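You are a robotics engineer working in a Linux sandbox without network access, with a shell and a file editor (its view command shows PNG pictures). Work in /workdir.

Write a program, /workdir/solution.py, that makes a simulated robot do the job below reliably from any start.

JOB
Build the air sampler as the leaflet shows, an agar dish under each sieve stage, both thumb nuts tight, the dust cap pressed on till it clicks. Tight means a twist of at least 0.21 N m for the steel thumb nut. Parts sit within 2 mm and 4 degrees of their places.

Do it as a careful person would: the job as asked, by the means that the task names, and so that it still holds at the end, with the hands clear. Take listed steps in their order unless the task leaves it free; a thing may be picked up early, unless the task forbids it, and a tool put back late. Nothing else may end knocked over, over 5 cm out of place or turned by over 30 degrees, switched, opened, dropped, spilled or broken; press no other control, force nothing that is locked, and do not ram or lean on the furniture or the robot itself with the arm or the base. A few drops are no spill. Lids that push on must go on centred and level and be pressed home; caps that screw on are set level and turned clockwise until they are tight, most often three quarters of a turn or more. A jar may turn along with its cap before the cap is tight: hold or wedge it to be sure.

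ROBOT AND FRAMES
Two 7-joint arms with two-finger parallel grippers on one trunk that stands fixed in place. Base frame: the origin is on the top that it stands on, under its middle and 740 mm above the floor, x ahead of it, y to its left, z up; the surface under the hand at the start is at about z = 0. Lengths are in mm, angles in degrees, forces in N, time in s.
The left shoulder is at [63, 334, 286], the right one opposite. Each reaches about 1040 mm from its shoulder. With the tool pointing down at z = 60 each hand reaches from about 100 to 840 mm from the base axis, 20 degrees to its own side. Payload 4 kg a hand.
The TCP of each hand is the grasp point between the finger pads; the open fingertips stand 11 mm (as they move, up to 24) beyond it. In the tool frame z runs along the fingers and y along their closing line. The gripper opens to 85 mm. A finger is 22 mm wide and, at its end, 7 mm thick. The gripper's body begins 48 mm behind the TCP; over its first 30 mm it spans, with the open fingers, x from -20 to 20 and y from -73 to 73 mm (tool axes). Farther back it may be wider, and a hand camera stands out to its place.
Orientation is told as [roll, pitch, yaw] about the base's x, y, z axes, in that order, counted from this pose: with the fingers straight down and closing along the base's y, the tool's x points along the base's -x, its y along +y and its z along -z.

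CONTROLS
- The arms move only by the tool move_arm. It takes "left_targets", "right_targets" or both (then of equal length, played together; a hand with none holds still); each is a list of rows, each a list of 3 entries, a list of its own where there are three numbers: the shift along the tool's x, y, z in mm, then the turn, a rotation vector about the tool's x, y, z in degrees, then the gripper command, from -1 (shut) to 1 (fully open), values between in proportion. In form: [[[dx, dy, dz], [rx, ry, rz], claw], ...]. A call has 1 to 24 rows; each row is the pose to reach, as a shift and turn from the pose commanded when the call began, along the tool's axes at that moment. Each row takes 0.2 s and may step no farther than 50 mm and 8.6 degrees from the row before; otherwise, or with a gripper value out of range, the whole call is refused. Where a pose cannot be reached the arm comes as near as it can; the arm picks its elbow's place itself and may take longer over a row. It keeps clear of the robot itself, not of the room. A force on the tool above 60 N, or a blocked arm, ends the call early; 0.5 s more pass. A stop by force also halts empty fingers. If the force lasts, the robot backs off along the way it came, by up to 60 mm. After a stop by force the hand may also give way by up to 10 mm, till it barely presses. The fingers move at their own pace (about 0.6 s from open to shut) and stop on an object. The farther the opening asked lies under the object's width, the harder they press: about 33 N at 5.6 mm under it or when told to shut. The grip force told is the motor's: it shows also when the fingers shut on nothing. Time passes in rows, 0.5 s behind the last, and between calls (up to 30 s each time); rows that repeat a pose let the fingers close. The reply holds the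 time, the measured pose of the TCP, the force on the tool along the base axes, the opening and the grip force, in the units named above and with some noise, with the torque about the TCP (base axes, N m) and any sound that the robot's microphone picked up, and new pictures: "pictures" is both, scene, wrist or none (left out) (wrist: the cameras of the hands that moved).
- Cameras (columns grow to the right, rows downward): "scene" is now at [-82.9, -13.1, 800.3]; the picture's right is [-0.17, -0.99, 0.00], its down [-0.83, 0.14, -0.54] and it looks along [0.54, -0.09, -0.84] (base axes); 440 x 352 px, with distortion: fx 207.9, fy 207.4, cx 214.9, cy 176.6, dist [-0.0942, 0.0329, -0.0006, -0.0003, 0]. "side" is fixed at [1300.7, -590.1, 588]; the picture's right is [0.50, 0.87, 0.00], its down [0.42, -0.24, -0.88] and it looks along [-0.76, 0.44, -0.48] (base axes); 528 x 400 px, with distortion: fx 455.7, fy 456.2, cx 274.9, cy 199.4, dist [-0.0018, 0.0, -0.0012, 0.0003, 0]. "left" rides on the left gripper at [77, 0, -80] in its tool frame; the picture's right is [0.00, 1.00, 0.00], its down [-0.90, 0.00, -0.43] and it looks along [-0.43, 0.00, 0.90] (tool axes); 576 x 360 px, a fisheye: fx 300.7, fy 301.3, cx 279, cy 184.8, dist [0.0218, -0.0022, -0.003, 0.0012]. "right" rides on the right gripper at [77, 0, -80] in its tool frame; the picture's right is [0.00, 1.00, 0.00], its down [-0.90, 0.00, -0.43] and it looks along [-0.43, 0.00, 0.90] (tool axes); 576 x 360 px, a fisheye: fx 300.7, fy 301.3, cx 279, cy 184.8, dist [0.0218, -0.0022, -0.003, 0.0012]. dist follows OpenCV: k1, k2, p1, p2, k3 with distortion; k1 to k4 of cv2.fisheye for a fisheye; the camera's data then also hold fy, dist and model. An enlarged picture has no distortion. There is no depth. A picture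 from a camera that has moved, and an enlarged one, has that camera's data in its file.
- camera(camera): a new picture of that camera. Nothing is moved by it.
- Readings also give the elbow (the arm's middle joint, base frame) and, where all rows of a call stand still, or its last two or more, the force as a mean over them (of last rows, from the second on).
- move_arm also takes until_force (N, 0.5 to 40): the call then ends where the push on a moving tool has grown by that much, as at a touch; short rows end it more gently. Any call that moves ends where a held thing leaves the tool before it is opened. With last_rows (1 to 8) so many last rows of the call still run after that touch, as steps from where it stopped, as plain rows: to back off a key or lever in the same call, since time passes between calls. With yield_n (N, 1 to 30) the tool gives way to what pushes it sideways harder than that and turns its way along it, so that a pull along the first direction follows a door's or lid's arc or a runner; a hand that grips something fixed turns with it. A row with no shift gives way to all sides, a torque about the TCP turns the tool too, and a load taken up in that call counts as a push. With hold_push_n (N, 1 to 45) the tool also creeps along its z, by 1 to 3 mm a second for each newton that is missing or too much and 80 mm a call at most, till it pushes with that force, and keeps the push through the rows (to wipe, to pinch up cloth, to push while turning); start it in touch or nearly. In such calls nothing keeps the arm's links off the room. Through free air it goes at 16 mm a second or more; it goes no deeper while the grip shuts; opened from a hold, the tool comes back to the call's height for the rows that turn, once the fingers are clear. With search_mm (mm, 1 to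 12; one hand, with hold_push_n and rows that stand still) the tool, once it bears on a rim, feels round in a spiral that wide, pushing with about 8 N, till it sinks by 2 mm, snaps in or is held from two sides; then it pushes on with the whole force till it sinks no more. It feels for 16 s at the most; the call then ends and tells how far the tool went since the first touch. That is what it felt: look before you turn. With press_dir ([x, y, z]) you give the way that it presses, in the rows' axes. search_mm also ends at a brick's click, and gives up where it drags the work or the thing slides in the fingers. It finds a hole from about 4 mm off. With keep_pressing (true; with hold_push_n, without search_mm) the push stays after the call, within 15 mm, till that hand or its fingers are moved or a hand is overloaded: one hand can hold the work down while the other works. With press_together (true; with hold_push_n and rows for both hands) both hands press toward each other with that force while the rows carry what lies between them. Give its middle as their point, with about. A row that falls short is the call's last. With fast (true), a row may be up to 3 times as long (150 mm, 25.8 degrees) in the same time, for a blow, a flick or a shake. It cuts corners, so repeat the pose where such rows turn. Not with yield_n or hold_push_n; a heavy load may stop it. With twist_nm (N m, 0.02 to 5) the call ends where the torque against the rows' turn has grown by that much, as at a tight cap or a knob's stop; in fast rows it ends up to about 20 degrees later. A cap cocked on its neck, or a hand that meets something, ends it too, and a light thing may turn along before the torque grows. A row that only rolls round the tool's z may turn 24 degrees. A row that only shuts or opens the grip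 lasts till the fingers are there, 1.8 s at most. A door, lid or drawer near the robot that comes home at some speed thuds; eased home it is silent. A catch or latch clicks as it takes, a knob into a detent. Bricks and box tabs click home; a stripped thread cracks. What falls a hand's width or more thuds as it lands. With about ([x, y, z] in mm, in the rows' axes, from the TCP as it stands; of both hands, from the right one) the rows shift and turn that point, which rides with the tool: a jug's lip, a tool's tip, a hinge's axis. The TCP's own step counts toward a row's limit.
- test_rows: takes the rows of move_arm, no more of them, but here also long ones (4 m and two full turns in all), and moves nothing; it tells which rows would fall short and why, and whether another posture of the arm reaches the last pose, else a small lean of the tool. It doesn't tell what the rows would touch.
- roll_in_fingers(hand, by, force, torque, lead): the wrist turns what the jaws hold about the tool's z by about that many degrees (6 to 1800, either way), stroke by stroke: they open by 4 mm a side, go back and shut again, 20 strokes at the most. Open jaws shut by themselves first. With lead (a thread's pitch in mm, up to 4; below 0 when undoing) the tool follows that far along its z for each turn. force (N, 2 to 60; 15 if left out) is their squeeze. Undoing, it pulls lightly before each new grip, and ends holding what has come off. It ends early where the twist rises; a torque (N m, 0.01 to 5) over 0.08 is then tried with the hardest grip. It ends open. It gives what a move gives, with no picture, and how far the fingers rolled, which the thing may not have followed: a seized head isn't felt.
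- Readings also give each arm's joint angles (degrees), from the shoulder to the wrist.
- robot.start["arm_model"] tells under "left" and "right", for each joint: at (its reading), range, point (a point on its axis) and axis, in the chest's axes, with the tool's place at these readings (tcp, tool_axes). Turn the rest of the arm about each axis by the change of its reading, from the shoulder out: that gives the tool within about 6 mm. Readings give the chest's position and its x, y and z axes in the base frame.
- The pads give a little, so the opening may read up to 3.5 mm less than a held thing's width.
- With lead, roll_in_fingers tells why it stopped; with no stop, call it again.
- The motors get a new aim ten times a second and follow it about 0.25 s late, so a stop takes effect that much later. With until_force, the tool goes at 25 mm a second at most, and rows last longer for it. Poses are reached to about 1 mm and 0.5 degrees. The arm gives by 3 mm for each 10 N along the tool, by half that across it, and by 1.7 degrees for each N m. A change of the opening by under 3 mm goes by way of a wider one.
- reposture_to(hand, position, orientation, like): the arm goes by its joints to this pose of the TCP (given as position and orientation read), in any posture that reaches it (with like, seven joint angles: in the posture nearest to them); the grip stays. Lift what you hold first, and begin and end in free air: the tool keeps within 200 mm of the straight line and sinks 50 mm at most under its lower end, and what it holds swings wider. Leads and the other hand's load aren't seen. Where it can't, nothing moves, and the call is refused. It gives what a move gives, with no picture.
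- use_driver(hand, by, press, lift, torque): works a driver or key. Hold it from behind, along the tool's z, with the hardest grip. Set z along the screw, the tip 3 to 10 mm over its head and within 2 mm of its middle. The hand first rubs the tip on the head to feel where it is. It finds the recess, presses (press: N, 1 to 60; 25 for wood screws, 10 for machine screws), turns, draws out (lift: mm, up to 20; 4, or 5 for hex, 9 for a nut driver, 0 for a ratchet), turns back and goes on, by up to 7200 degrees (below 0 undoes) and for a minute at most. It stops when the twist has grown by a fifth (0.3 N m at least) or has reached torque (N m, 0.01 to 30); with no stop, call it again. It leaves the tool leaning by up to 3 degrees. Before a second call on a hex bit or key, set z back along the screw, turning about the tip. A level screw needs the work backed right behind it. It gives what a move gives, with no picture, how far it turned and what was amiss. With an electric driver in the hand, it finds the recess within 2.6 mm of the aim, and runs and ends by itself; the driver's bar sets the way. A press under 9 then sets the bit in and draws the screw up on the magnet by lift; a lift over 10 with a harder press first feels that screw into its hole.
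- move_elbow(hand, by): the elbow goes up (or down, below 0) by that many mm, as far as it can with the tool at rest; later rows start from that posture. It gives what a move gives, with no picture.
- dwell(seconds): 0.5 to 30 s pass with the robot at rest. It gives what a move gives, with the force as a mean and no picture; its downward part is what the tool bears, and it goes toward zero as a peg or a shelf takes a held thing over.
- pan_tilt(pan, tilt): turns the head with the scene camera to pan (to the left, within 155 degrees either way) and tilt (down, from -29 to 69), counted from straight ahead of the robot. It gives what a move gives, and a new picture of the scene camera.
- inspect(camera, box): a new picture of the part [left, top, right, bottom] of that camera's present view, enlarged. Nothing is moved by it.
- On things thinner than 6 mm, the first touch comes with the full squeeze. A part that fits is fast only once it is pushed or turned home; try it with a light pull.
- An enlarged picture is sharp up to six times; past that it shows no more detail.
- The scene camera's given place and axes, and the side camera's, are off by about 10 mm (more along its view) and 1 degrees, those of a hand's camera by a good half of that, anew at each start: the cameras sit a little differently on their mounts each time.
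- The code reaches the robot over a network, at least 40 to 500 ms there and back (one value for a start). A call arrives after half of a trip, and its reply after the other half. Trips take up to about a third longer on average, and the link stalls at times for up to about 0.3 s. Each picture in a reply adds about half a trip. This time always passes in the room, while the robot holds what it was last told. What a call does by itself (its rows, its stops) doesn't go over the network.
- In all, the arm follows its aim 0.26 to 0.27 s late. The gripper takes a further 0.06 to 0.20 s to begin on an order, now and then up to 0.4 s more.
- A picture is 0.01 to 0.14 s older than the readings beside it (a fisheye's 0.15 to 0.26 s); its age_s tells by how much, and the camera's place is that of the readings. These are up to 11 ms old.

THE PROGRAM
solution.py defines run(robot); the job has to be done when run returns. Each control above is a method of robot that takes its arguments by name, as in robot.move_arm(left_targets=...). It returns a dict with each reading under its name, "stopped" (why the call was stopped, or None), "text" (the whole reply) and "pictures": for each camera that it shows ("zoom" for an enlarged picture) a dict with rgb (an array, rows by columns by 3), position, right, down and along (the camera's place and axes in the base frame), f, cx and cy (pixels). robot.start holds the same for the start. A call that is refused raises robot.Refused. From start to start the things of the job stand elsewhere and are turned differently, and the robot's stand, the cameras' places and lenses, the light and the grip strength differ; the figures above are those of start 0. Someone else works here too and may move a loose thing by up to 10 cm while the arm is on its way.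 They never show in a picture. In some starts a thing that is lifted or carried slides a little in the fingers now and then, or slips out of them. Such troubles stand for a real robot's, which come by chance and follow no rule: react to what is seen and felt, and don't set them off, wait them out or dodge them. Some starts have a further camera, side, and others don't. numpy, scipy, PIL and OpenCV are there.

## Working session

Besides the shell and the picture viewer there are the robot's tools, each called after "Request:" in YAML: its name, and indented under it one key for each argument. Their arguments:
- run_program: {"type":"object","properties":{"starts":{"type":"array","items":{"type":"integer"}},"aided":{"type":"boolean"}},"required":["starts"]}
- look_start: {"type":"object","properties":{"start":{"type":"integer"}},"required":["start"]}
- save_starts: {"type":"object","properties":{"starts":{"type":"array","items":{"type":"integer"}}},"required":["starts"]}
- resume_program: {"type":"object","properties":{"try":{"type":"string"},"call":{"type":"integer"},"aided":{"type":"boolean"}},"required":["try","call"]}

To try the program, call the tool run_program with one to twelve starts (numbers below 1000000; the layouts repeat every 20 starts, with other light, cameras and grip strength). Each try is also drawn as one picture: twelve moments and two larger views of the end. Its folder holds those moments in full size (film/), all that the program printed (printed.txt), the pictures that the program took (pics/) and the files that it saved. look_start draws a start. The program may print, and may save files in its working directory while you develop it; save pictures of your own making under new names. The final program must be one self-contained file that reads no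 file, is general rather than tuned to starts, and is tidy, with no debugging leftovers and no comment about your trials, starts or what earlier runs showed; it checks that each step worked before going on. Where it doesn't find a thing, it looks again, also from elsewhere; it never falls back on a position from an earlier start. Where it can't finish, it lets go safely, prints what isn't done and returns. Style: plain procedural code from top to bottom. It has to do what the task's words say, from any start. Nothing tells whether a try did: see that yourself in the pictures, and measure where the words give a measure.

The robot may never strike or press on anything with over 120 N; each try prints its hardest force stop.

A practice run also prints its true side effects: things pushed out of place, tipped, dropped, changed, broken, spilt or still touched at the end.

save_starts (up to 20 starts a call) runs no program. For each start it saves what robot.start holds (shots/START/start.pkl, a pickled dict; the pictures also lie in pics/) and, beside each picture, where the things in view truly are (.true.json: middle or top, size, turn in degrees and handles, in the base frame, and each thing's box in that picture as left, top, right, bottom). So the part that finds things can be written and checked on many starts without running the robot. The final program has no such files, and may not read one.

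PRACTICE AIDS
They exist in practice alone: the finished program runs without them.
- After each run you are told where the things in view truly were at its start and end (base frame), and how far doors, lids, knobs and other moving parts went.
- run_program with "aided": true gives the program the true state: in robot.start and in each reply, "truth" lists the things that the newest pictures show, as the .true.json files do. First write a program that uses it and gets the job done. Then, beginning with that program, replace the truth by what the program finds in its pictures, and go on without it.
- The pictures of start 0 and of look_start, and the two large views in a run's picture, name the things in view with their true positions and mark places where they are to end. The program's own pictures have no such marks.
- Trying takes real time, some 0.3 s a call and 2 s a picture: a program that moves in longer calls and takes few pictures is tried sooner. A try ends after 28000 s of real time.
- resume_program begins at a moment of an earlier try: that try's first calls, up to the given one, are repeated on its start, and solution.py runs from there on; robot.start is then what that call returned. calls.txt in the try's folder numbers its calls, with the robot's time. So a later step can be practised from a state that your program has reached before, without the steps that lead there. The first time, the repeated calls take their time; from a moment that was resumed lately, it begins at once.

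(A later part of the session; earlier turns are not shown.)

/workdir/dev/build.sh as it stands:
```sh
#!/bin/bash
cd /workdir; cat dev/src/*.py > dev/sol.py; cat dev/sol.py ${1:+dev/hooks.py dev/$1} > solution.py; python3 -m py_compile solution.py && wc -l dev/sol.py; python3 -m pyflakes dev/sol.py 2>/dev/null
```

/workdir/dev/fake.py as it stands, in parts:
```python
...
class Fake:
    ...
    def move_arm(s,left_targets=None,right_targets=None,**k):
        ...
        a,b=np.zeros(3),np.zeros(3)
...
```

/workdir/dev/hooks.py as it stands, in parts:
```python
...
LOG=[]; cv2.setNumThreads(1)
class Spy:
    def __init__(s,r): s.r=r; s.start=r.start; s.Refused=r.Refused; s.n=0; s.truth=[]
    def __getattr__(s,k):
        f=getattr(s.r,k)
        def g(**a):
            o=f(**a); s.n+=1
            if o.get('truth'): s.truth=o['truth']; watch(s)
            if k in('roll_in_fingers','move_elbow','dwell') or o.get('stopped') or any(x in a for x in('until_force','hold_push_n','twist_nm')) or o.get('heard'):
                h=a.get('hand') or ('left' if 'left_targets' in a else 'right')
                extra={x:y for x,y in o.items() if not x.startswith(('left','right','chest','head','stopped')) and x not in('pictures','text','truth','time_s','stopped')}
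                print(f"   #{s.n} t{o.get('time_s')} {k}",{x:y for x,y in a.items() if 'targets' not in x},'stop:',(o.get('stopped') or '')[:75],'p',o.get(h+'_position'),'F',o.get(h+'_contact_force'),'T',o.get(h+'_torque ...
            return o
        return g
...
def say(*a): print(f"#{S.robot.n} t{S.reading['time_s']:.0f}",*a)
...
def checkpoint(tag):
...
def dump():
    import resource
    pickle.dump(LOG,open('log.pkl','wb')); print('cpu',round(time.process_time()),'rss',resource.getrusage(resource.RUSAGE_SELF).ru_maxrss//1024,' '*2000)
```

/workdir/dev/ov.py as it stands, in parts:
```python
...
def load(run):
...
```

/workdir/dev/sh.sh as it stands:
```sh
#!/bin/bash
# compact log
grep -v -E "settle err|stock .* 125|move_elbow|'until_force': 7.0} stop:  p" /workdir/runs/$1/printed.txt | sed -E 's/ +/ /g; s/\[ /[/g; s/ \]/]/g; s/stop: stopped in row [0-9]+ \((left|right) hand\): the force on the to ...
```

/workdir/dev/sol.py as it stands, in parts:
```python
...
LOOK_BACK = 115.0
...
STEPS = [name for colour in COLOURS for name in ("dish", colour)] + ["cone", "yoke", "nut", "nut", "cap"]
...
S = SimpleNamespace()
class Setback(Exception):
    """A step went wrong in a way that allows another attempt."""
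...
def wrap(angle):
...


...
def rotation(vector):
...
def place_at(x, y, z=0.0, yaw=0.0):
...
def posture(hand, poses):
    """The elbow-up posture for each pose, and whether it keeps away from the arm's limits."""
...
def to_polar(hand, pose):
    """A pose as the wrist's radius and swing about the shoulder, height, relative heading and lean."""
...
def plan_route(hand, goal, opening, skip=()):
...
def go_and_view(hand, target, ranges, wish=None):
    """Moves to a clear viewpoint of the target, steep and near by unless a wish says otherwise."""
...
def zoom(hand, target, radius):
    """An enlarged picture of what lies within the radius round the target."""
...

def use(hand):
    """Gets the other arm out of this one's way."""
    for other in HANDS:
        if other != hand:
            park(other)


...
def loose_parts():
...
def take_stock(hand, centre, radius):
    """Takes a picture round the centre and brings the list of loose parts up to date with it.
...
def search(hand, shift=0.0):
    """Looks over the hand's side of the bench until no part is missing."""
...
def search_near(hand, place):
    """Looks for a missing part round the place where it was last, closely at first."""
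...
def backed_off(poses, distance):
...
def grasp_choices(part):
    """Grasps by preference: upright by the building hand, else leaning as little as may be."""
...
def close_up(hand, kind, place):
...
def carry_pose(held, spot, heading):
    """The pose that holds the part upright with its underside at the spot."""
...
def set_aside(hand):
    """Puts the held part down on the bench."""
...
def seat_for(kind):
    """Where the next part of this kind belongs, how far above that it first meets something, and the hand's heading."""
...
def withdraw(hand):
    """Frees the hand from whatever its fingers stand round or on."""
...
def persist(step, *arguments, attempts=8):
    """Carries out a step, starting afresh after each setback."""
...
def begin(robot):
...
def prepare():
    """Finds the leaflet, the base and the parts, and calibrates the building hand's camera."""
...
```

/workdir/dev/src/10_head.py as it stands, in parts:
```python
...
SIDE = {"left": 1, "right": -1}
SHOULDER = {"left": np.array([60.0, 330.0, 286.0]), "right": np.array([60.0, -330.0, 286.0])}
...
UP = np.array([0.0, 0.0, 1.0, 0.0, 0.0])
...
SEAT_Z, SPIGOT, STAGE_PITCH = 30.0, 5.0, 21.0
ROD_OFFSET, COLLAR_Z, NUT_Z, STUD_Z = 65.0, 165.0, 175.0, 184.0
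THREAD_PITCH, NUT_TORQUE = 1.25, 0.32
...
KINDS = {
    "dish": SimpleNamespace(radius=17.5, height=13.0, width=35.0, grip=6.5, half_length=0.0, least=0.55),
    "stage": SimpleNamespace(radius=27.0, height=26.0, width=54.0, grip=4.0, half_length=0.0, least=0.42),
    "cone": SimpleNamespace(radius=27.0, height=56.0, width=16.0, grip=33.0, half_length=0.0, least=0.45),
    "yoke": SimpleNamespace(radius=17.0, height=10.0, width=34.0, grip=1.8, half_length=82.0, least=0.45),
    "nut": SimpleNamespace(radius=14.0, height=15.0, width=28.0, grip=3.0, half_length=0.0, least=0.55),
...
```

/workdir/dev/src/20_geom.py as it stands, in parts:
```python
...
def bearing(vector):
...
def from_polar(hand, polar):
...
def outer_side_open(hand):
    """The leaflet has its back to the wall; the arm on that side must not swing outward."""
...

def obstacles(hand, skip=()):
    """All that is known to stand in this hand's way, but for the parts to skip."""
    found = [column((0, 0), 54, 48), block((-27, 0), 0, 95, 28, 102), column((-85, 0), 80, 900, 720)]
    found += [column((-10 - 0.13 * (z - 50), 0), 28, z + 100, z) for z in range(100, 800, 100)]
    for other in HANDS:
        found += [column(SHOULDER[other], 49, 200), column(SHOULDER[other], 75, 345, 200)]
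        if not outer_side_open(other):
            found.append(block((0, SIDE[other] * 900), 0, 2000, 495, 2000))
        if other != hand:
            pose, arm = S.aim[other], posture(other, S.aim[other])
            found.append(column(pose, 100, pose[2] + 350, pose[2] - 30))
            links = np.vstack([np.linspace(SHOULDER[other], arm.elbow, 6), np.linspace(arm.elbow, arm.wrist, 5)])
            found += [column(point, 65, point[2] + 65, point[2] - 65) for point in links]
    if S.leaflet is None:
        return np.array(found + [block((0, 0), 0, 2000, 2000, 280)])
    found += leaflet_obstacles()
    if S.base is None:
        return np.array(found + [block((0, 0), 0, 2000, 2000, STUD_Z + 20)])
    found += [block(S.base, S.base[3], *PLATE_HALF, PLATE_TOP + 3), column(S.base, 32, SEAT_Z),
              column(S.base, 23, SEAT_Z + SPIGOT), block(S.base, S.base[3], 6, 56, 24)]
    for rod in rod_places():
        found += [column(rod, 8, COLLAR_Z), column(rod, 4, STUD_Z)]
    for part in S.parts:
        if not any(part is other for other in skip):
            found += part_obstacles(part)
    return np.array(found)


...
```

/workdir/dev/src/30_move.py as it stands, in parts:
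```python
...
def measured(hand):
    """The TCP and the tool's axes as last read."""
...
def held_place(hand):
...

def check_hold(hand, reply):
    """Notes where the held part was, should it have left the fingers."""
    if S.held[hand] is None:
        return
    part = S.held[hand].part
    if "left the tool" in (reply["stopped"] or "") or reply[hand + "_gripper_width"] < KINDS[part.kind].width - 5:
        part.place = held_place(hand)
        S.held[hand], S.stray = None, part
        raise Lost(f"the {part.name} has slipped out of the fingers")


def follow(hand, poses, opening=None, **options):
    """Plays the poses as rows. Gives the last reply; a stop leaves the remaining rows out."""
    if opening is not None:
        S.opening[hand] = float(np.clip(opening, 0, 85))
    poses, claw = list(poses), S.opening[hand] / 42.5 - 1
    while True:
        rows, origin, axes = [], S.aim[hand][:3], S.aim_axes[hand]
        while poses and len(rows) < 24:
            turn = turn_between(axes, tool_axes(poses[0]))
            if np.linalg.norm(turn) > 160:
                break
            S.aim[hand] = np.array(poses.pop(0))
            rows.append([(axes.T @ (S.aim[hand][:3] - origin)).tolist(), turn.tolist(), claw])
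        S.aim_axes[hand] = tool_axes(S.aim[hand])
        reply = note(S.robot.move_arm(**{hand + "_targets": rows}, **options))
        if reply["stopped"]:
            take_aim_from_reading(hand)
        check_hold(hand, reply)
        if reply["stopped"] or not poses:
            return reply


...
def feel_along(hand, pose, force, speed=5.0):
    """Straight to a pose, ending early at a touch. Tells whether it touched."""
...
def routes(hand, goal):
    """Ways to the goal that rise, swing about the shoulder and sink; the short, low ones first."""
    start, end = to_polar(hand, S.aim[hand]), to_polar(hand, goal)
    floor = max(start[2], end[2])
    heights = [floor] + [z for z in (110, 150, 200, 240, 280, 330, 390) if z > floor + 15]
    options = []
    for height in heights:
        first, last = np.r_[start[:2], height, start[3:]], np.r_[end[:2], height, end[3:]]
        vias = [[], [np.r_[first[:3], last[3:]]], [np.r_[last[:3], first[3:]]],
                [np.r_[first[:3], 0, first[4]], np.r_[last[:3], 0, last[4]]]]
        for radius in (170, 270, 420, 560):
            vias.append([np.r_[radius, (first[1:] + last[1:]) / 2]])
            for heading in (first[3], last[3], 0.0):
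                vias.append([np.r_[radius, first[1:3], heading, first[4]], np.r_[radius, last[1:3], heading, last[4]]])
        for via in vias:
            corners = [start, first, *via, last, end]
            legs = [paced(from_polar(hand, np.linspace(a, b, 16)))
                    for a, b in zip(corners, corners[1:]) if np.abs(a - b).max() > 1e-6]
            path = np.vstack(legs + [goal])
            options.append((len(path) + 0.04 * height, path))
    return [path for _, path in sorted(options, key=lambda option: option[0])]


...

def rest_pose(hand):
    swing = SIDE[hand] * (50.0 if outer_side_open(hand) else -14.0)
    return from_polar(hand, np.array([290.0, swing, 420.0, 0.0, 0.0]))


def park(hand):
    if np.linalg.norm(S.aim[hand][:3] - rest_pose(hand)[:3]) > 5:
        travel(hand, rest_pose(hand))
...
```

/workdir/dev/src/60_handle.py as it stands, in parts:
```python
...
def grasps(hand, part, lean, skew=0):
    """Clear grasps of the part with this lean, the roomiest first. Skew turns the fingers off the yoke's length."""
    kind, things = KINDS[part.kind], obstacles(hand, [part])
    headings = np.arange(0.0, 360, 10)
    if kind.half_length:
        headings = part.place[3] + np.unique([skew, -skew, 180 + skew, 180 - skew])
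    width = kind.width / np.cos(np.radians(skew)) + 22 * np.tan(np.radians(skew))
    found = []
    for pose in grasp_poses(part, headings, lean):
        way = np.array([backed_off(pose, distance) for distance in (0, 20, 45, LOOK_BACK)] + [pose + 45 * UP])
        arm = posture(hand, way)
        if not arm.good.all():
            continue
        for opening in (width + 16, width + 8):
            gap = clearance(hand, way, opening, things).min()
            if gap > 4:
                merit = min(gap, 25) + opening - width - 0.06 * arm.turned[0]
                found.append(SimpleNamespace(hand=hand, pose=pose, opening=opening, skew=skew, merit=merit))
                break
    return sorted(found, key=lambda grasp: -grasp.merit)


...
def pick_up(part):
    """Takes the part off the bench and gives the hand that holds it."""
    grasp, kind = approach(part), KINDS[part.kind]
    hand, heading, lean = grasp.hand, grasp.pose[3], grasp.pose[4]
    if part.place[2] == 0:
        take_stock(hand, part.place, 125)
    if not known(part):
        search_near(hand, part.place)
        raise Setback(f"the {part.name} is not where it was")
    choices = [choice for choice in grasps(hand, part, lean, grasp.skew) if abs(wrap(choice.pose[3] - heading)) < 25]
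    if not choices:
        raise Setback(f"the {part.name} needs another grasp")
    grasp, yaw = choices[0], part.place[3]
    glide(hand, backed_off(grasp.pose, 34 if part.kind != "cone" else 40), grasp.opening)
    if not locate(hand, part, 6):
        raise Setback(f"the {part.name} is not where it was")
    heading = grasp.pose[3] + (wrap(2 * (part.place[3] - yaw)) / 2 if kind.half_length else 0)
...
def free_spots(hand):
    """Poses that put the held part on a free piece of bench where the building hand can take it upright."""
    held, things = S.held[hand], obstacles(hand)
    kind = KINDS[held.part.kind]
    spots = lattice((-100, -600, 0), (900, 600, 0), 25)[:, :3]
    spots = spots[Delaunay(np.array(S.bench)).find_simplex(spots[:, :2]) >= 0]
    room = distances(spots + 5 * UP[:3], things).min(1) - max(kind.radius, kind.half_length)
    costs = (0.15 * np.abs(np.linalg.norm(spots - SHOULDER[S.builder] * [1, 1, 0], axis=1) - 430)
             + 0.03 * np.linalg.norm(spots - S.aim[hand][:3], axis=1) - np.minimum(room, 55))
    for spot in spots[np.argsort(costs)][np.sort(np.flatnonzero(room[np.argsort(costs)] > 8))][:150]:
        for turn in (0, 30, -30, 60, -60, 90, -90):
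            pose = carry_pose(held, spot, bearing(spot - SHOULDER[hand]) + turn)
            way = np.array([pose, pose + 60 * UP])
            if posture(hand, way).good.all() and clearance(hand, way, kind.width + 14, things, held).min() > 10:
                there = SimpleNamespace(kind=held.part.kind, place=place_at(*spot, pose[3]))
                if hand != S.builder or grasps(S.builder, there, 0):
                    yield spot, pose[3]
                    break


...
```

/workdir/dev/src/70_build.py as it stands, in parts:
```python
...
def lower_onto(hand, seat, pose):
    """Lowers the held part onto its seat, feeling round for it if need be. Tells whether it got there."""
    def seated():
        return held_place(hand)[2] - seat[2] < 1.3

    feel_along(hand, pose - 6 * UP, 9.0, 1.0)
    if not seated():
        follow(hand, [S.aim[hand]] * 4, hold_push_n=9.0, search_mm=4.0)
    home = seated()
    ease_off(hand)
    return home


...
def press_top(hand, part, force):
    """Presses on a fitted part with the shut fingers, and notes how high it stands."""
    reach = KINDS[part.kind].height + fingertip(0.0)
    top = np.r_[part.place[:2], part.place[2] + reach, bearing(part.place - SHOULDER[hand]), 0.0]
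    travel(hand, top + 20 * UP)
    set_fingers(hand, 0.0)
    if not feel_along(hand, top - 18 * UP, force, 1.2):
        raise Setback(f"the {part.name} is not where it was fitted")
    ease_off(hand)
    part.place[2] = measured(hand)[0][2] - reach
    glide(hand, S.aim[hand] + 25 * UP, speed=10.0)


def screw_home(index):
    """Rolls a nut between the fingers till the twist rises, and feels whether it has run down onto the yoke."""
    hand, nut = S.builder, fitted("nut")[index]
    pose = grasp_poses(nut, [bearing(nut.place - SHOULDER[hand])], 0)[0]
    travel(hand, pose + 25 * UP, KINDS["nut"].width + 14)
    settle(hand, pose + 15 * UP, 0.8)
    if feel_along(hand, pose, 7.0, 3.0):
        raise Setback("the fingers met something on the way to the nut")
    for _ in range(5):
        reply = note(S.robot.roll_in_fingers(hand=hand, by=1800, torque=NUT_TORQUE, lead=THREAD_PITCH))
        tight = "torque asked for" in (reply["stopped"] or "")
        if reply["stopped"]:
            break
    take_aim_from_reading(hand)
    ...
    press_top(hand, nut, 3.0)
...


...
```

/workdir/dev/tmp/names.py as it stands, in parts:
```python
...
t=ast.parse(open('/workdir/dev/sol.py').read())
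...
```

```bash
cd /workdir; dev/sh.sh 015_start38 150 | grep -v CHECK | awk '/#237/{f++} f>0' | head -30; cat > dev/tmp/cp.py <<'E'
import sys; sys.path.insert(0,'/workdir/dev')
from ov import *
def cp(run,n):
    d,k=pickle.load(open(f'/workdir/runs/{run}/cp_{n}.pkl','rb')); vars(S).update(d)
E
cat > dev/tmp/q2.py <<'E'
from cp import *
cp('015_start22',360)
nut=[p for p in loose_parts() if p.kind=='nut'][0]; print(nut.place,S.aim, S.reading['right_joint angles'])
a=posture('right',S.aim['right']); print(a.good,a.passable,a.joints,a.span)
for _,g in zip(range(6),grasp_choices(nut)):
    goal=backed_off(g.pose,LOOK_BACK); print(g.pose,g.merit,plan_route('right',goal,85.) is not None, to_polar('right',goal))
print(to_polar('right',S.aim['right']))
E
cd dev/tmp; python3 q2.py
```

```text
 #237 t675.9 {} stop: stopped in row 18 (left hand): the held thing left the tool; the commanded p [185.4, -50.6, 160.6] F [-0.3, 0.6, -0.9] T [-0.01,
the dish has slipped out of the fingers
#239 t680 stock left [185. -50.] 150 14 missing ['dish']
#241 t687 stock left [185. -50.] 290 14 missing ['dish']
#243 t695 stock left [40. 90.] 290 14 missing ['dish']
#245 t704 stock left [360. 90.] 290 14 missing ['dish']
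#249 t717 stock left [40. 400.] 290 14 missing ['dish']
#251 t726 stock left [360. 400.] 290 14 missing ['dish']
#253 t735 stock left [680. 90.] 290 14 missing ['dish']
#255 t744 stock left [680. 400.] 290 14 missing ['dish']
#257 t752 stock left [980. 90.] 290 14 missing ['dish']
#259 t761 stock left [980. 400.] 290 14 missing ['dish']
#263 t778 stock right [40. -90.] 290 14 missing ['dish']
#265 t786 stock right [360. -90.] 290 14 missing ['dish']
#269 t803 stock right [40. -400.] 290 14 missing ['dish']
#272 t814 stock right [360. -400.] 290 14 missing ['dish']
#274 t823 stock right [680. -90.] 290 14 missing ['dish']
#276 t830 stock right [680. -400.] 290 14 missing ['dish']
#278 t839 stock right [980. -90.] 290 14 missing ['dish']
#280 t846 stock right [980. -400.] 290 14 missing ['dish']
#283 t860 stock left [200. -70.] 290 14 missing ['dish']
#285 t868 stock left [200. 240.] 290 14 missing ['dish']
#288 t879 stock left [-120. -70.] 290 15 missing ['dish']
#290 t888 stock left [520. -70.] 290 15 missing ['dish']
#293 t901 stock left [-120. 240.] 290 15 missing ['dish']
#296 t913 stock left [520. 240.] 290 15 missing ['dish']
#298 t920 stock left [820. -70.] 290 15 missing ['dish']
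#300 t929 stock left [820. 240.] 290 15 missing ['dish']
the left hand fell short of its goal
#303 t942 stock left [120. 170.] 290 15 missing ['dish']
[ 751.99 -263.06    0.      0.      0.      0.  ] {'left': array([341.4, 259.7, 419.8, -14. ,   0. ]), 'right': array([ 507.6, -309.2,  344.5,    0.3,   25. ])} [11.5, 1.7, 8.4, 103.3, 1.3, 50.0, -3.5]
True True [  3.63   1.9    0.   103.16   1.84  49.99  -4.2 ] 464.3873939257625
[ 751.99 -263.06   26.87   10.      0.  ] 40.73153374160638 False [695.22   5.53 141.87   4.47   0.  ]
[ 751.99 -263.06   26.87    0.      0.  ] 40.66846625839362 False [695.22   5.53 141.87  -5.53   0.  ]
[ 751.99 -263.06   26.87   20.      0.  ] 40.131533741606376 False [695.22   5.53 141.87  14.47   0.  ]
[ 752.12 -263.03   28.17   10.      8.  ] 40.71388835453682 False [636.48   5.11 142.05   4.89   8.  ]
[ 752.12 -263.06   28.17    0.      8.  ] 40.646689679456124 False [636.59   6.04 142.05  -6.04   8.  ]
[ 752.11 -263.01   28.17   20.      8.  ] 40.0751112397028 False [638.33   4.2  142.05  15.8    8.  ]
[317.48   3.63 344.5   -3.33  25.  ]
```

```bash
cd /workdir; for d in runs/015_*; do echo $d $(grep picked $d/printed.txt | sed -E 's/.* w ([0-9.]+) f ([0-9.]+)/\1:\2/' | head -14); done; cat > solution.py <<'E'
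def run(robot):
    out=[]
    for c in (-0.9,-1):
        r=robot.move_arm(right_targets=[[[0,0,0],[0,0,0],c]]*6,left_targets=[[[0,0,0],[0,0,0],c]]*6)
        out.append((r['right_gripper_width'],r['right_gripper_force'],r['left_gripper_force']))
    print(out)
E
```

```text
runs/015_start21 35.4:25.3 53.4:25.6 35.2:25.9 54.0:25.5 53.7:25.4 35.0:25.9 35.0:25.2 53.6:22.5 53.3:19.5 34.8:25.9 34.8:25.2 35.0:25.8 34.8:25.7 35.1:25.5
runs/015_start22 34.9:12.9 53.7:13.1 35.2:13.1 53.5:13.4 34.3:13.8 53.8:13.8 53.3:13.6 35.0:13.2 35.4:13.9 53.2:13.3 53.5:14.5 35.0:13.9 35.1:13.8 54.2:13.9
runs/015_start23 35.1:13.2 53.6:13.5 53.6:13.8 53.2:13.0 35.3:13.5 53.5:13.9 53.6:13.6 34.7:12.8 34.7:13.4 52.7:14.0 34.7:13.1 35.0:13.8 53.5:14.1 34.6:13.7
runs/015_start24 35.4:16.2 53.8:16.8 53.5:15.3 34.9:15.3 35.1:16.0 54.2:16.8 54.1:15.8 35.3:15.8 54.1:17.3 35.2:16.1 35.2:16.0 52.9:15.7 35.2:15.6 34.7:17.0
runs/015_start26 35.2:26.9 53.9:26.7 34.3:26.6 53.9:35.1 35.3:26.9 53.7:35.1 53.8:31.0 35.0:26.5 35.1:26.1 53.4:27.2 52.9:26.6 35.2:26.8 35.2:26.8 53.6:27.2
runs/015_start27 34.6:19.9 53.3:20.3 53.6:19.9 35.3:19.9 53.9:20.1 35.1:19.9 53.1:19.9 35.1:20.3 34.8:20.1 34.7:19.9 34.8:19.9 34.8:20.0 34.6:20.1 35.0:20.0
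runs/015_start31 35.3:27.2 54.4:27.3 35.1:27.3 53.6:27.4 54.0:27.1 35.2:27.4 53.1:27.5 35.2:27.2 35.3:26.7 53.6:27.2 34.7:27.0 34.2:27.3 53.7:27.3 15.5:18.6
runs/015_start38 35.4:19.4 54.2:19.5 53.5:19.5 34.5:19.2 54.0:20.0 35.2:19.0 53.9:19.3 34.5:19.7 34.4:19.1 53.6:19.3 34.7:19.8
```

Request:
run_program:
  starts: [22,23]
  aided: true

```text
start 22: the program ran to its end; ended at 5 s after 2 calls; force stops 0; side effects: none; picture: runs/016_start22/film.png
truly, at the start (base frame, mm): agar dish middle [577.0, -356.0, 7.0], turned -169.0 degrees; blue sieve stage middle [297.0, -212.0, 13.0], turned -157.0 degrees; agar dish middle [991.0, -329.0, 7.0], turned 67.0 degrees; green sieve stage middle [450.0, -315.0, 13.0], turned 81.0 degrees; agar dish middle [524.0, -276.0, 7.0], turned 162.0 degrees; yellow sieve stage middle [176.0, -348.0, 13.0], turned 31.0 degrees; agar dish middle [663.0, -90.0, 7.0], turned -171.0 degrees; orange sieve stage middle [175.0, -112.0, 13.0], turned -167.0 degrees; agar dish middle [845.0, -359.0, 7.0], turned 159.0 degrees; red sieve stage middle [521.0, -108.0, 13.0], turned -118.0 degrees; inlet cone middle [695.0, -193.0, 28.0], turned -114.0 degrees; black yoke middle [866.0, 5.0, 5.0], turned -177.0 degrees; steel thumb nut middle [790.0, -255.0, 8.0], turned -59.0 degrees; steel thumb nut middle [648.0, -354.0, 8.0], turned 134.0 degrees; white dust cap middle [699.0, -358.0, 8.0], turned 24.0 degrees; sampler leaflet middle [521.0, 155.0, 133.0], turned -14.0 degrees
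truly, at the end (base frame, mm): agar dish middle [577.0, -356.0, 7.0], turned -169.0 degrees; blue sieve stage middle [297.0, -212.0, 13.0], turned -157.0 degrees; agar dish middle [991.0, -329.0, 7.0], turned 67.0 degrees; green sieve stage middle [450.0, -315.0, 13.0], turned 81.0 degrees; agar dish middle [524.0, -276.0, 7.0], turned 162.0 degrees; yellow sieve stage middle [176.0, -348.0, 13.0], turned 31.0 degrees; agar dish middle [663.0, -90.0, 7.0], turned -171.0 degrees; orange sieve stage middle [175.0, -112.0, 13.0], turned -167.0 degrees; agar dish middle [845.0, -359.0, 7.0], turned 159.0 degrees; red sieve stage middle [521.0, -108.0, 13.0], turned -118.0 degrees; inlet cone middle [695.0, -193.0, 28.0], turned -114.0 degrees; black yoke middle [866.0, 5.0, 5.0], turned -177.0 degrees; steel thumb nut middle [790.0, -255.0, 8.0], turned -59.0 degrees; steel thumb nut middle [648.0, -354.0, 8.0], turned 134.0 degrees; white dust cap middle [699.0, -358.0, 8.0], turned 24.0 degrees; sampler leaflet middle [521.0, 155.0, 133.0], turned -14.0 degrees
[(4.4, 0.1, 0.2), (0.0, 18.2, 18.6)]

start 23: the program ran to its end; ended at 5 s after 2 calls; force stops 0; side effects: none; picture: runs/016_start23/film.png
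truly, at the start (base frame, mm): agar dish middle [824.0, -187.0, 7.0], turned 24.0 degrees; blue sieve stage middle [200.0, -340.0, 13.0], turned 53.0 degrees; agar dish middle [677.0, -181.0, 7.0], turned 120.0 degrees; green sieve stage middle [162.0, -215.0, 13.0], turned 43.0 degrees; agar dish middle [744.0, -277.0, 7.0], turned -95.0 degrees; yellow sieve stage middle [307.0, -148.0, 13.0], turned -115.0 degrees; agar dish middle [493.0, -372.0, 7.0], turned 116.0 degrees; orange sieve stage middle [581.0, -336.0, 13.0], turned 141.0 degrees; agar dish middle [899.0, -217.0, 7.0], turned -63.0 degrees; red sieve stage middle [260.0, -19.0, 13.0], turned -57.0 degrees; inlet cone middle [418.0, -29.0, 28.0], turned -98.0 degrees; black yoke middle [885.0, -324.0, 5.0], turned -177.0 degrees; steel thumb nut middle [690.0, -323.0, 8.0], turned -36.0 degrees; steel thumb nut middle [438.0, -117.0, 8.0], turned 171.0 degrees; white dust cap middle [660.0, -56.0, 8.0], turned 77.0 degrees; sampler leaflet middle [471.0, 168.0, 133.0], turned 11.0 degrees
truly, at the end (base frame, mm): agar dish middle [824.0, -187.0, 7.0], turned 24.0 degrees; blue sieve stage middle [200.0, -340.0, 13.0], turned 53.0 degrees; agar dish middle [677.0, -181.0, 7.0], turned 120.0 degrees; green sieve stage middle [162.0, -215.0, 13.0], turned 43.0 degrees; agar dish middle [744.0, -277.0, 7.0], turned -95.0 degrees; yellow sieve stage middle [307.0, -148.0, 13.0], turned -115.0 degrees; agar dish middle [493.0, -372.0, 7.0], turned 116.0 degrees; orange sieve stage middle [581.0, -336.0, 13.0], turned 141.0 degrees; agar dish middle [899.0, -217.0, 7.0], turned -63.0 degrees; red sieve stage middle [260.0, -19.0, 13.0], turned -57.0 degrees; inlet cone middle [418.0, -29.0, 28.0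], turned -98.0 degrees; black yoke middle [885.0, -324.0, 5.0], turned -177.0 degrees; steel thumb nut middle [690.0, -323.0, 8.0], turned -36.0 degrees; steel thumb nut middle [438.0, -117.0, 8.0], turned 171.0 degrees; white dust cap middle [660.0, -56.0, 8.0], turned 77.0 degrees; sampler leaflet middle [471.0, 168.0, 133.0], turned 11.0 degrees
[(4.5, 0.0, 0.1), (0.0, 19.2, 18.5)]
```

```bash
cd /workdir/dev; python3 - <<'E'
def sub(p,a,b,n=1):
    s=open(p).read(); assert s.count(a)>=1,(p,a); open(p,'w').write(s.replace(a,b))
sub('src/10_head.py',"65.0, 165.0, 175.0, 184.0","65.0, 165.5, 175.5, 184.0")
sub('src/30_move.py','''    heights = [floor] + [z for z in (110, 150, 200, 240, 280, 330, 390) if z > floor + 15]
''','''    heights = [floor] + [z for z in (110, 150, 200, 240, 280, 330, 390) if abs(z - floor) > 15 and z > min(start[2], end[2])]
''')
sub('src/30_move.py',"options.append((len(path) + 0.04 * height, path))","options.append((len(path) + 0.04 * height + 60 * (height < floor), path))")
sub('src/20_geom.py','''def obstacles(hand, skip=()):
    """All that is known to stand in this hand's way, but for the parts to skip."""''','''def rest_pose(hand):
    swing = SIDE[hand] * (50.0 if outer_side_open(hand) else -14.0)
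    return from_polar(hand, np.array([290.0, swing, 420.0, 0.0, 0.0]))


def obstacles(hand, skip=(), other_parked=False):
    """All that is known to stand in this hand's way, but for the parts to skip."""''')
sub('src/20_geom.py','''            pose, arm = S.aim[other], posture(other, S.aim[other])
''','''            pose = rest_pose(other) if other_parked else S.aim[other]
            arm = posture(other, pose)
''')
sub('src/30_move.py','''def rest_pose(hand):
    swing = SIDE[hand] * (50.0 if outer_side_open(hand) else -14.0)
    return from_polar(hand, np.array([290.0, swing, 420.0, 0.0, 0.0]))


''','')
sub('src/60_handle.py',"KINDS[part.kind], obstacles(hand, [part])","KINDS[part.kind], obstacles(hand, [part], other_parked=True)")
sub('src/60_handle.py',"if hand != S.builder or grasps(S.builder, there, 0):","if grasps(S.builder, there, 0):")
sub('src/70_build.py',"bearing(part.place - SHOULDER[hand])","bearing(part.place[:3] - SHOULDER[hand])")
sub('src/70_build.py',"bearing(nut.place - SHOULDER[hand])","bearing(nut.place[:3] - SHOULDER[hand])")
sub('src/70_build.py','''        search_near(hand, part.place)
''','''        use(hand)
        search_near(hand, part.place)
''')
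# where a lost part fell
sub('src/30_move.py','''def check_hold(hand, reply):
    """Notes where the held part was, should it have left the fingers."""
    if S.held[hand] is None:
        return
    part = S.held[hand].part
    if "left the tool" in (reply["stopped"] or "") or reply[hand + "_gripper_width"] < KINDS[part.kind].width - 5:
        part.place = held_place(hand)
''','''def check_hold(hand, reply, way):
    """Should the held part have left the fingers, notes where: some rows back on the way that the hand came."""
    if S.held[hand] is None:
        return
    part = S.held[hand].part
    if "left the tool" in (reply["stopped"] or "") or reply[hand + "_gripper_width"] < KINDS[part.kind].width - 5:
        way = np.array(way)[:, :3] - measured(hand)[0]
        part.place = held_place(hand) + np.r_[way[max(np.linalg.norm(way, axis=1).argmin() - 3, 0)], 0.0, 0.0, 0.0]
''')
sub('src/30_move.py',"    poses, claw = list(poses), S.opening[hand] / 42.5 - 1\n","    poses, way, claw = list(poses), [S.aim[hand], *poses], S.opening[hand] / 42.5 - 1\n")
sub('src/30_move.py',"check_hold(hand, reply)\n        if","check_hold(hand, reply, way)\n        if")
sub('src/70_build.py','''    def seated():
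        return held_place(hand)[2] - seat[2] < 1.3

    feel_along(hand, pose - 6 * UP, 9.0, 1.0)
    if not seated():
        follow(hand, [S.aim[hand]] * 4, hold_push_n=9.0, search_mm=4.0)
''','''    def seated():
        return held_place(hand)[2] - seat[2] < KINDS[S.held[hand].part.kind].settles

    push = np.clip(0.4 * S.reading[hand + "_gripper_force"], 5.0, 9.0)
    feel_along(hand, pose - 6 * UP, push, 1.0)
    if not seated():
        follow(hand, [S.aim[hand]] * 4, hold_push_n=push, search_mm=4.0)
''')
sub('src/70_build.py',"KINDS[S.held[hand].part.kind].settles",'(8.0 if S.held[hand].part.kind == "yoke" else 1.3)')
sub('src/70_build.py','''feeling round for it if need be. Tells whether it got there."""''','''feeling round for it if need be. Tells whether it got there.

    The yoke may bind on the studs while it is held, and slides home once it is let go.
    """''')
s=open('hooks.py').read()
s=s.replace("            o=f(**a); s.n+=1\n","""            cut=False
            if k=='move_arm' and s.drop_in is not None:
                key=[x for x in a if 'targets' in x][0]; rows=a[key]
                if s.drop_in<len(rows):
                    rows=(rows+[rows[-1]]*5)[:min(24,s.drop_in+5)]; a[key]=[[r[0],r[1],min(1,r[2]+.45) if i>=s.drop_in else r[2]] for i,r in enumerate(rows)]; cut=True; s.drop_in=None
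                else: s.drop_in-=len(rows)
            o=f(**a); s.n+=1
            if cut: o['stopped']='EMULATED: the held thing left the tool'
            CALLS.append((s.n,k,a,{x:y for x,y in o.items() if x not in('pictures','text','truth')}))
""").replace("s.truth=[]","s.truth=[]; s.drop_in=None").replace("LOG=[];","LOG=[]; CALLS=[];").replace("pickle.dump(LOG,open('log.pkl','wb'));","pickle.dump(LOG,open('log.pkl','wb')); pickle.dump(CALLS,open('calls.pkl','wb'));")
s=s.replace("    def __getattr__(s,k):\n","    def __getattr__(s,k):\n")
s+='''
def start_number():
    import re
    m=re.search(r'start(\\d+)',os.getcwd()); return int(m.group(1)) if m else None
'''
open('hooks.py','w').write(s)
E
cat > /workdir/solution.py <<'E'
import os,sys
def run(robot):
    print(os.getcwd(),sys.argv,[k for k in robot.start],{k:v for k,v in os.environ.items() if 'START' in k.upper() or 'RUN' in k.upper()})
E
ls -la /workdir/runs/015_start22 | head; ls /tmp | head -20
```

```text
total 77372
drwxr-xr-x  4 agent agent     4096 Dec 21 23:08 .
drwxr-xr-x 37 agent agent     4096 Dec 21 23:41 ..
-rw-r--r--  1 agent agent     7369 Jan  1  1970 calls.txt
-rw-r--r--  1 agent agent  2355299 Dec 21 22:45 cp_106.pkl
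-rw-r--r--  1 agent agent  2355391 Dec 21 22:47 cp_122.pkl
-rw-r--r--  1 agent agent  2355650 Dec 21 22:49 cp_153.pkl
-rw-r--r--  1 agent agent  2355953 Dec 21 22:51 cp_180.pkl
-rw-r--r--  1 agent agent  2356382 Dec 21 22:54 cp_212.pkl
-rw-r--r--  1 agent agent  2356471 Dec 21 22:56 cp_242.pkl
bash_jobs.1000
bash_tool_289704e3-21eb-4406-8855-02f58ada8772
mem.log
top.log
```

```bash
cd /workdir/dev; python3 - <<'E'
s=open('hooks.py').read(); s=s[:s.index('\ndef start_number')]; open('hooks.py','w').write(s)
open('t_6.py','w').write('''rng=np.random.default_rng()
def fitted(kind): return [p for p in S.parts if p.fitted and p.kind==kind and p.name!='junk']
_put=put_in_place
def put_in_place(hand):
    part=S.held[hand].part; part.drops=getattr(part,'drops',0)
    if getattr(part,'odd',False):
        part.odd=False; set_aside(hand); raise Setback('odd one set aside')
    if DROPS[0] and rng.random()<(0.9,0.6,0.0)[part.drops]:
        part.drops+=1; seat,entry,heading=seat_for(part.kind)
        path=plan_route(hand,carry_pose(S.held[hand],seat+(entry+12)*UP[:3],heading),KINDS[part.kind].width)
        if path is not None:
            k=int(rng.integers(len(path)//4,len(path)+1)); S.robot.drop_in=k; S.drops=part.drops
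            say('DROP',part.name,'row',k,'of',len(path),'at',path[min(k,len(path)-1)][:3].round(),'seat',seat.round())
    _put(hand)
_locate=locate
def locate(hand,part,reach):
    if getattr(part,'odd',False): close_up(hand,part.kind,part.place); return True
    return _locate(hand,part,reach)
_stock=take_stock
def stray_truth(part):
    T=[t for t in S.robot.truth if part.name in t['name'] and not any(p.name==part.name and np.linalg.norm(p.place[:3]+[0,0,KINDS[p.kind].height/2]-t['centre'])<9 for p in S.parts)]
    return min(T,key=lambda t:np.linalg.norm(np.array(t['centre'][:2])-part.place[:2]),default=None)
_rec=recover
def recover():
    S.robot.drop_in=None
    part=S.stray
    if part is None: return _rec()
    hand=S.builder; withdraw(hand); S.robot.dwell(seconds=1.0)
    go_and_view(hand,np.r_[part.place[:2],0],(260,320,380)); zoom(hand,np.r_[part.place[:2],0],150); t=stray_truth(part)
    if t is None:
        go_and_view(hand,np.r_[part.place[:2],0],(560,700)); zoom(hand,np.r_[part.place[:2],0],400); t=stray_truth(part)
    S.stray=None
    if t is None: say('LANDED',part.name,'nowhere'); raise Skip()
    c=np.array(t['centre']); h=KINDS[part.kind].height; rel=(c-S.base[:3])@rotation([0,0,S.base[3]])
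    say('LANDED',part.name,'at',c,'rel',rel.round(),'tilt',t['tilt'],'z',t['foot_top_z'],'guess off',(c-part.place[:3])[:2].round())
    LOG[-1].update(stray=part.name,t=t,guess=part.place.copy(),parts=pickle.loads(pickle.dumps(S.parts)))
    plain=t['tilt']<3 and abs(c[2]-h/2)<1.6
    if plain:
        before=list(S.parts); take_stock(hand,c,150)
        for p in S.parts:
            if not any(p is q for q in before): p.drops=S.drops
        return
    checkpoint('odd')
    out=bearing(c-SHOULDER[hand])
    for turn in (-70,60):
        if go_and_view(hand,c,(220,270,330),lambda poses,spans:np.abs(wrap(poses[:,3]-out-turn))+1.0*np.abs(poses[:,4])+0.2*spans):
            zoom(hand,c,70); LOG[-1].update(stray=part.name,t=t,guess=part.place.copy(),parts=pickle.loads(pickle.dumps(S.parts)))
    part.place=place_at(*c[:2],max(c[2]-h/2,0.01),t['yaw']); S.parts.append(part); part.odds=getattr(part,'odds',0)+1
    if t['tilt']<35 and part.odds<3: part.odd=True; return
    junk(part)
def junk(part):
    part.name='junk'; part.fitted=True; part.place[2]+=8
    if np.linalg.norm(part.place[:2]-S.base[:2])<30: raise Stop()
    raise Skip()
class Skip(Exception): pass
class Stop(Exception): pass
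DROPS=[True]
_fingers=set_fingers
def set_fingers(hand,opening):
    r=_fingers(hand,opening)
    if not DROPS[0] and 0<opening<r[hand+'_gripper_width']-4:
        a=r[hand+'_gripper_force']; r=_fingers(hand,opening); b=r[hand+'_gripper_force']; r=_fingers(hand,0.); say('GRIP',a,b,r[hand+'_gripper_force'],r[hand+'_gripper_width'])
    return r
def search_everywhere(name=None,_s=search_everywhere):
    if name is None: _s()
def run(robot):
    try:
        begin(Spy(robot)); f=_fingers('right',0.); f=_fingers('right',0.)['right_gripper_force']; _fingers('right',85.); say('shut force',f); DROPS[0]=f>19.8
        prepare()
        if DROPS[0]:
            for name in STEPS:
                if S.reading['time_s']>1500: break
                try: persist(fetch_and_fit,name,attempts=7)
                except Skip: pass
                except Setback:
                    odd=[p for p in loose_parts() if getattr(p,'odd',False)]
                    try:
                        if odd: junk(odd[0])
                    except Skip: pass
        else:
            for name in('cone','cap'): persist(fetch_and_fit,name)
            persist(press_home,attempts=2)
            for name in('yoke','nut'): persist(fetch_and_fit,name)
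            persist(screw_home,0,attempts=2); persist(screw_home,0,attempts=1)
    except Exception: traceback.print_exc(limit=-2,file=__import__('sys').stdout)
    say('END'); dump()
''')
E
./build.sh t_6.py; python3 tmp/names.py
```

```text
1582 dev/sol.py
undefined set()
unused {'run', 'ABOUT_X', 'ABOUT_Y'}
```

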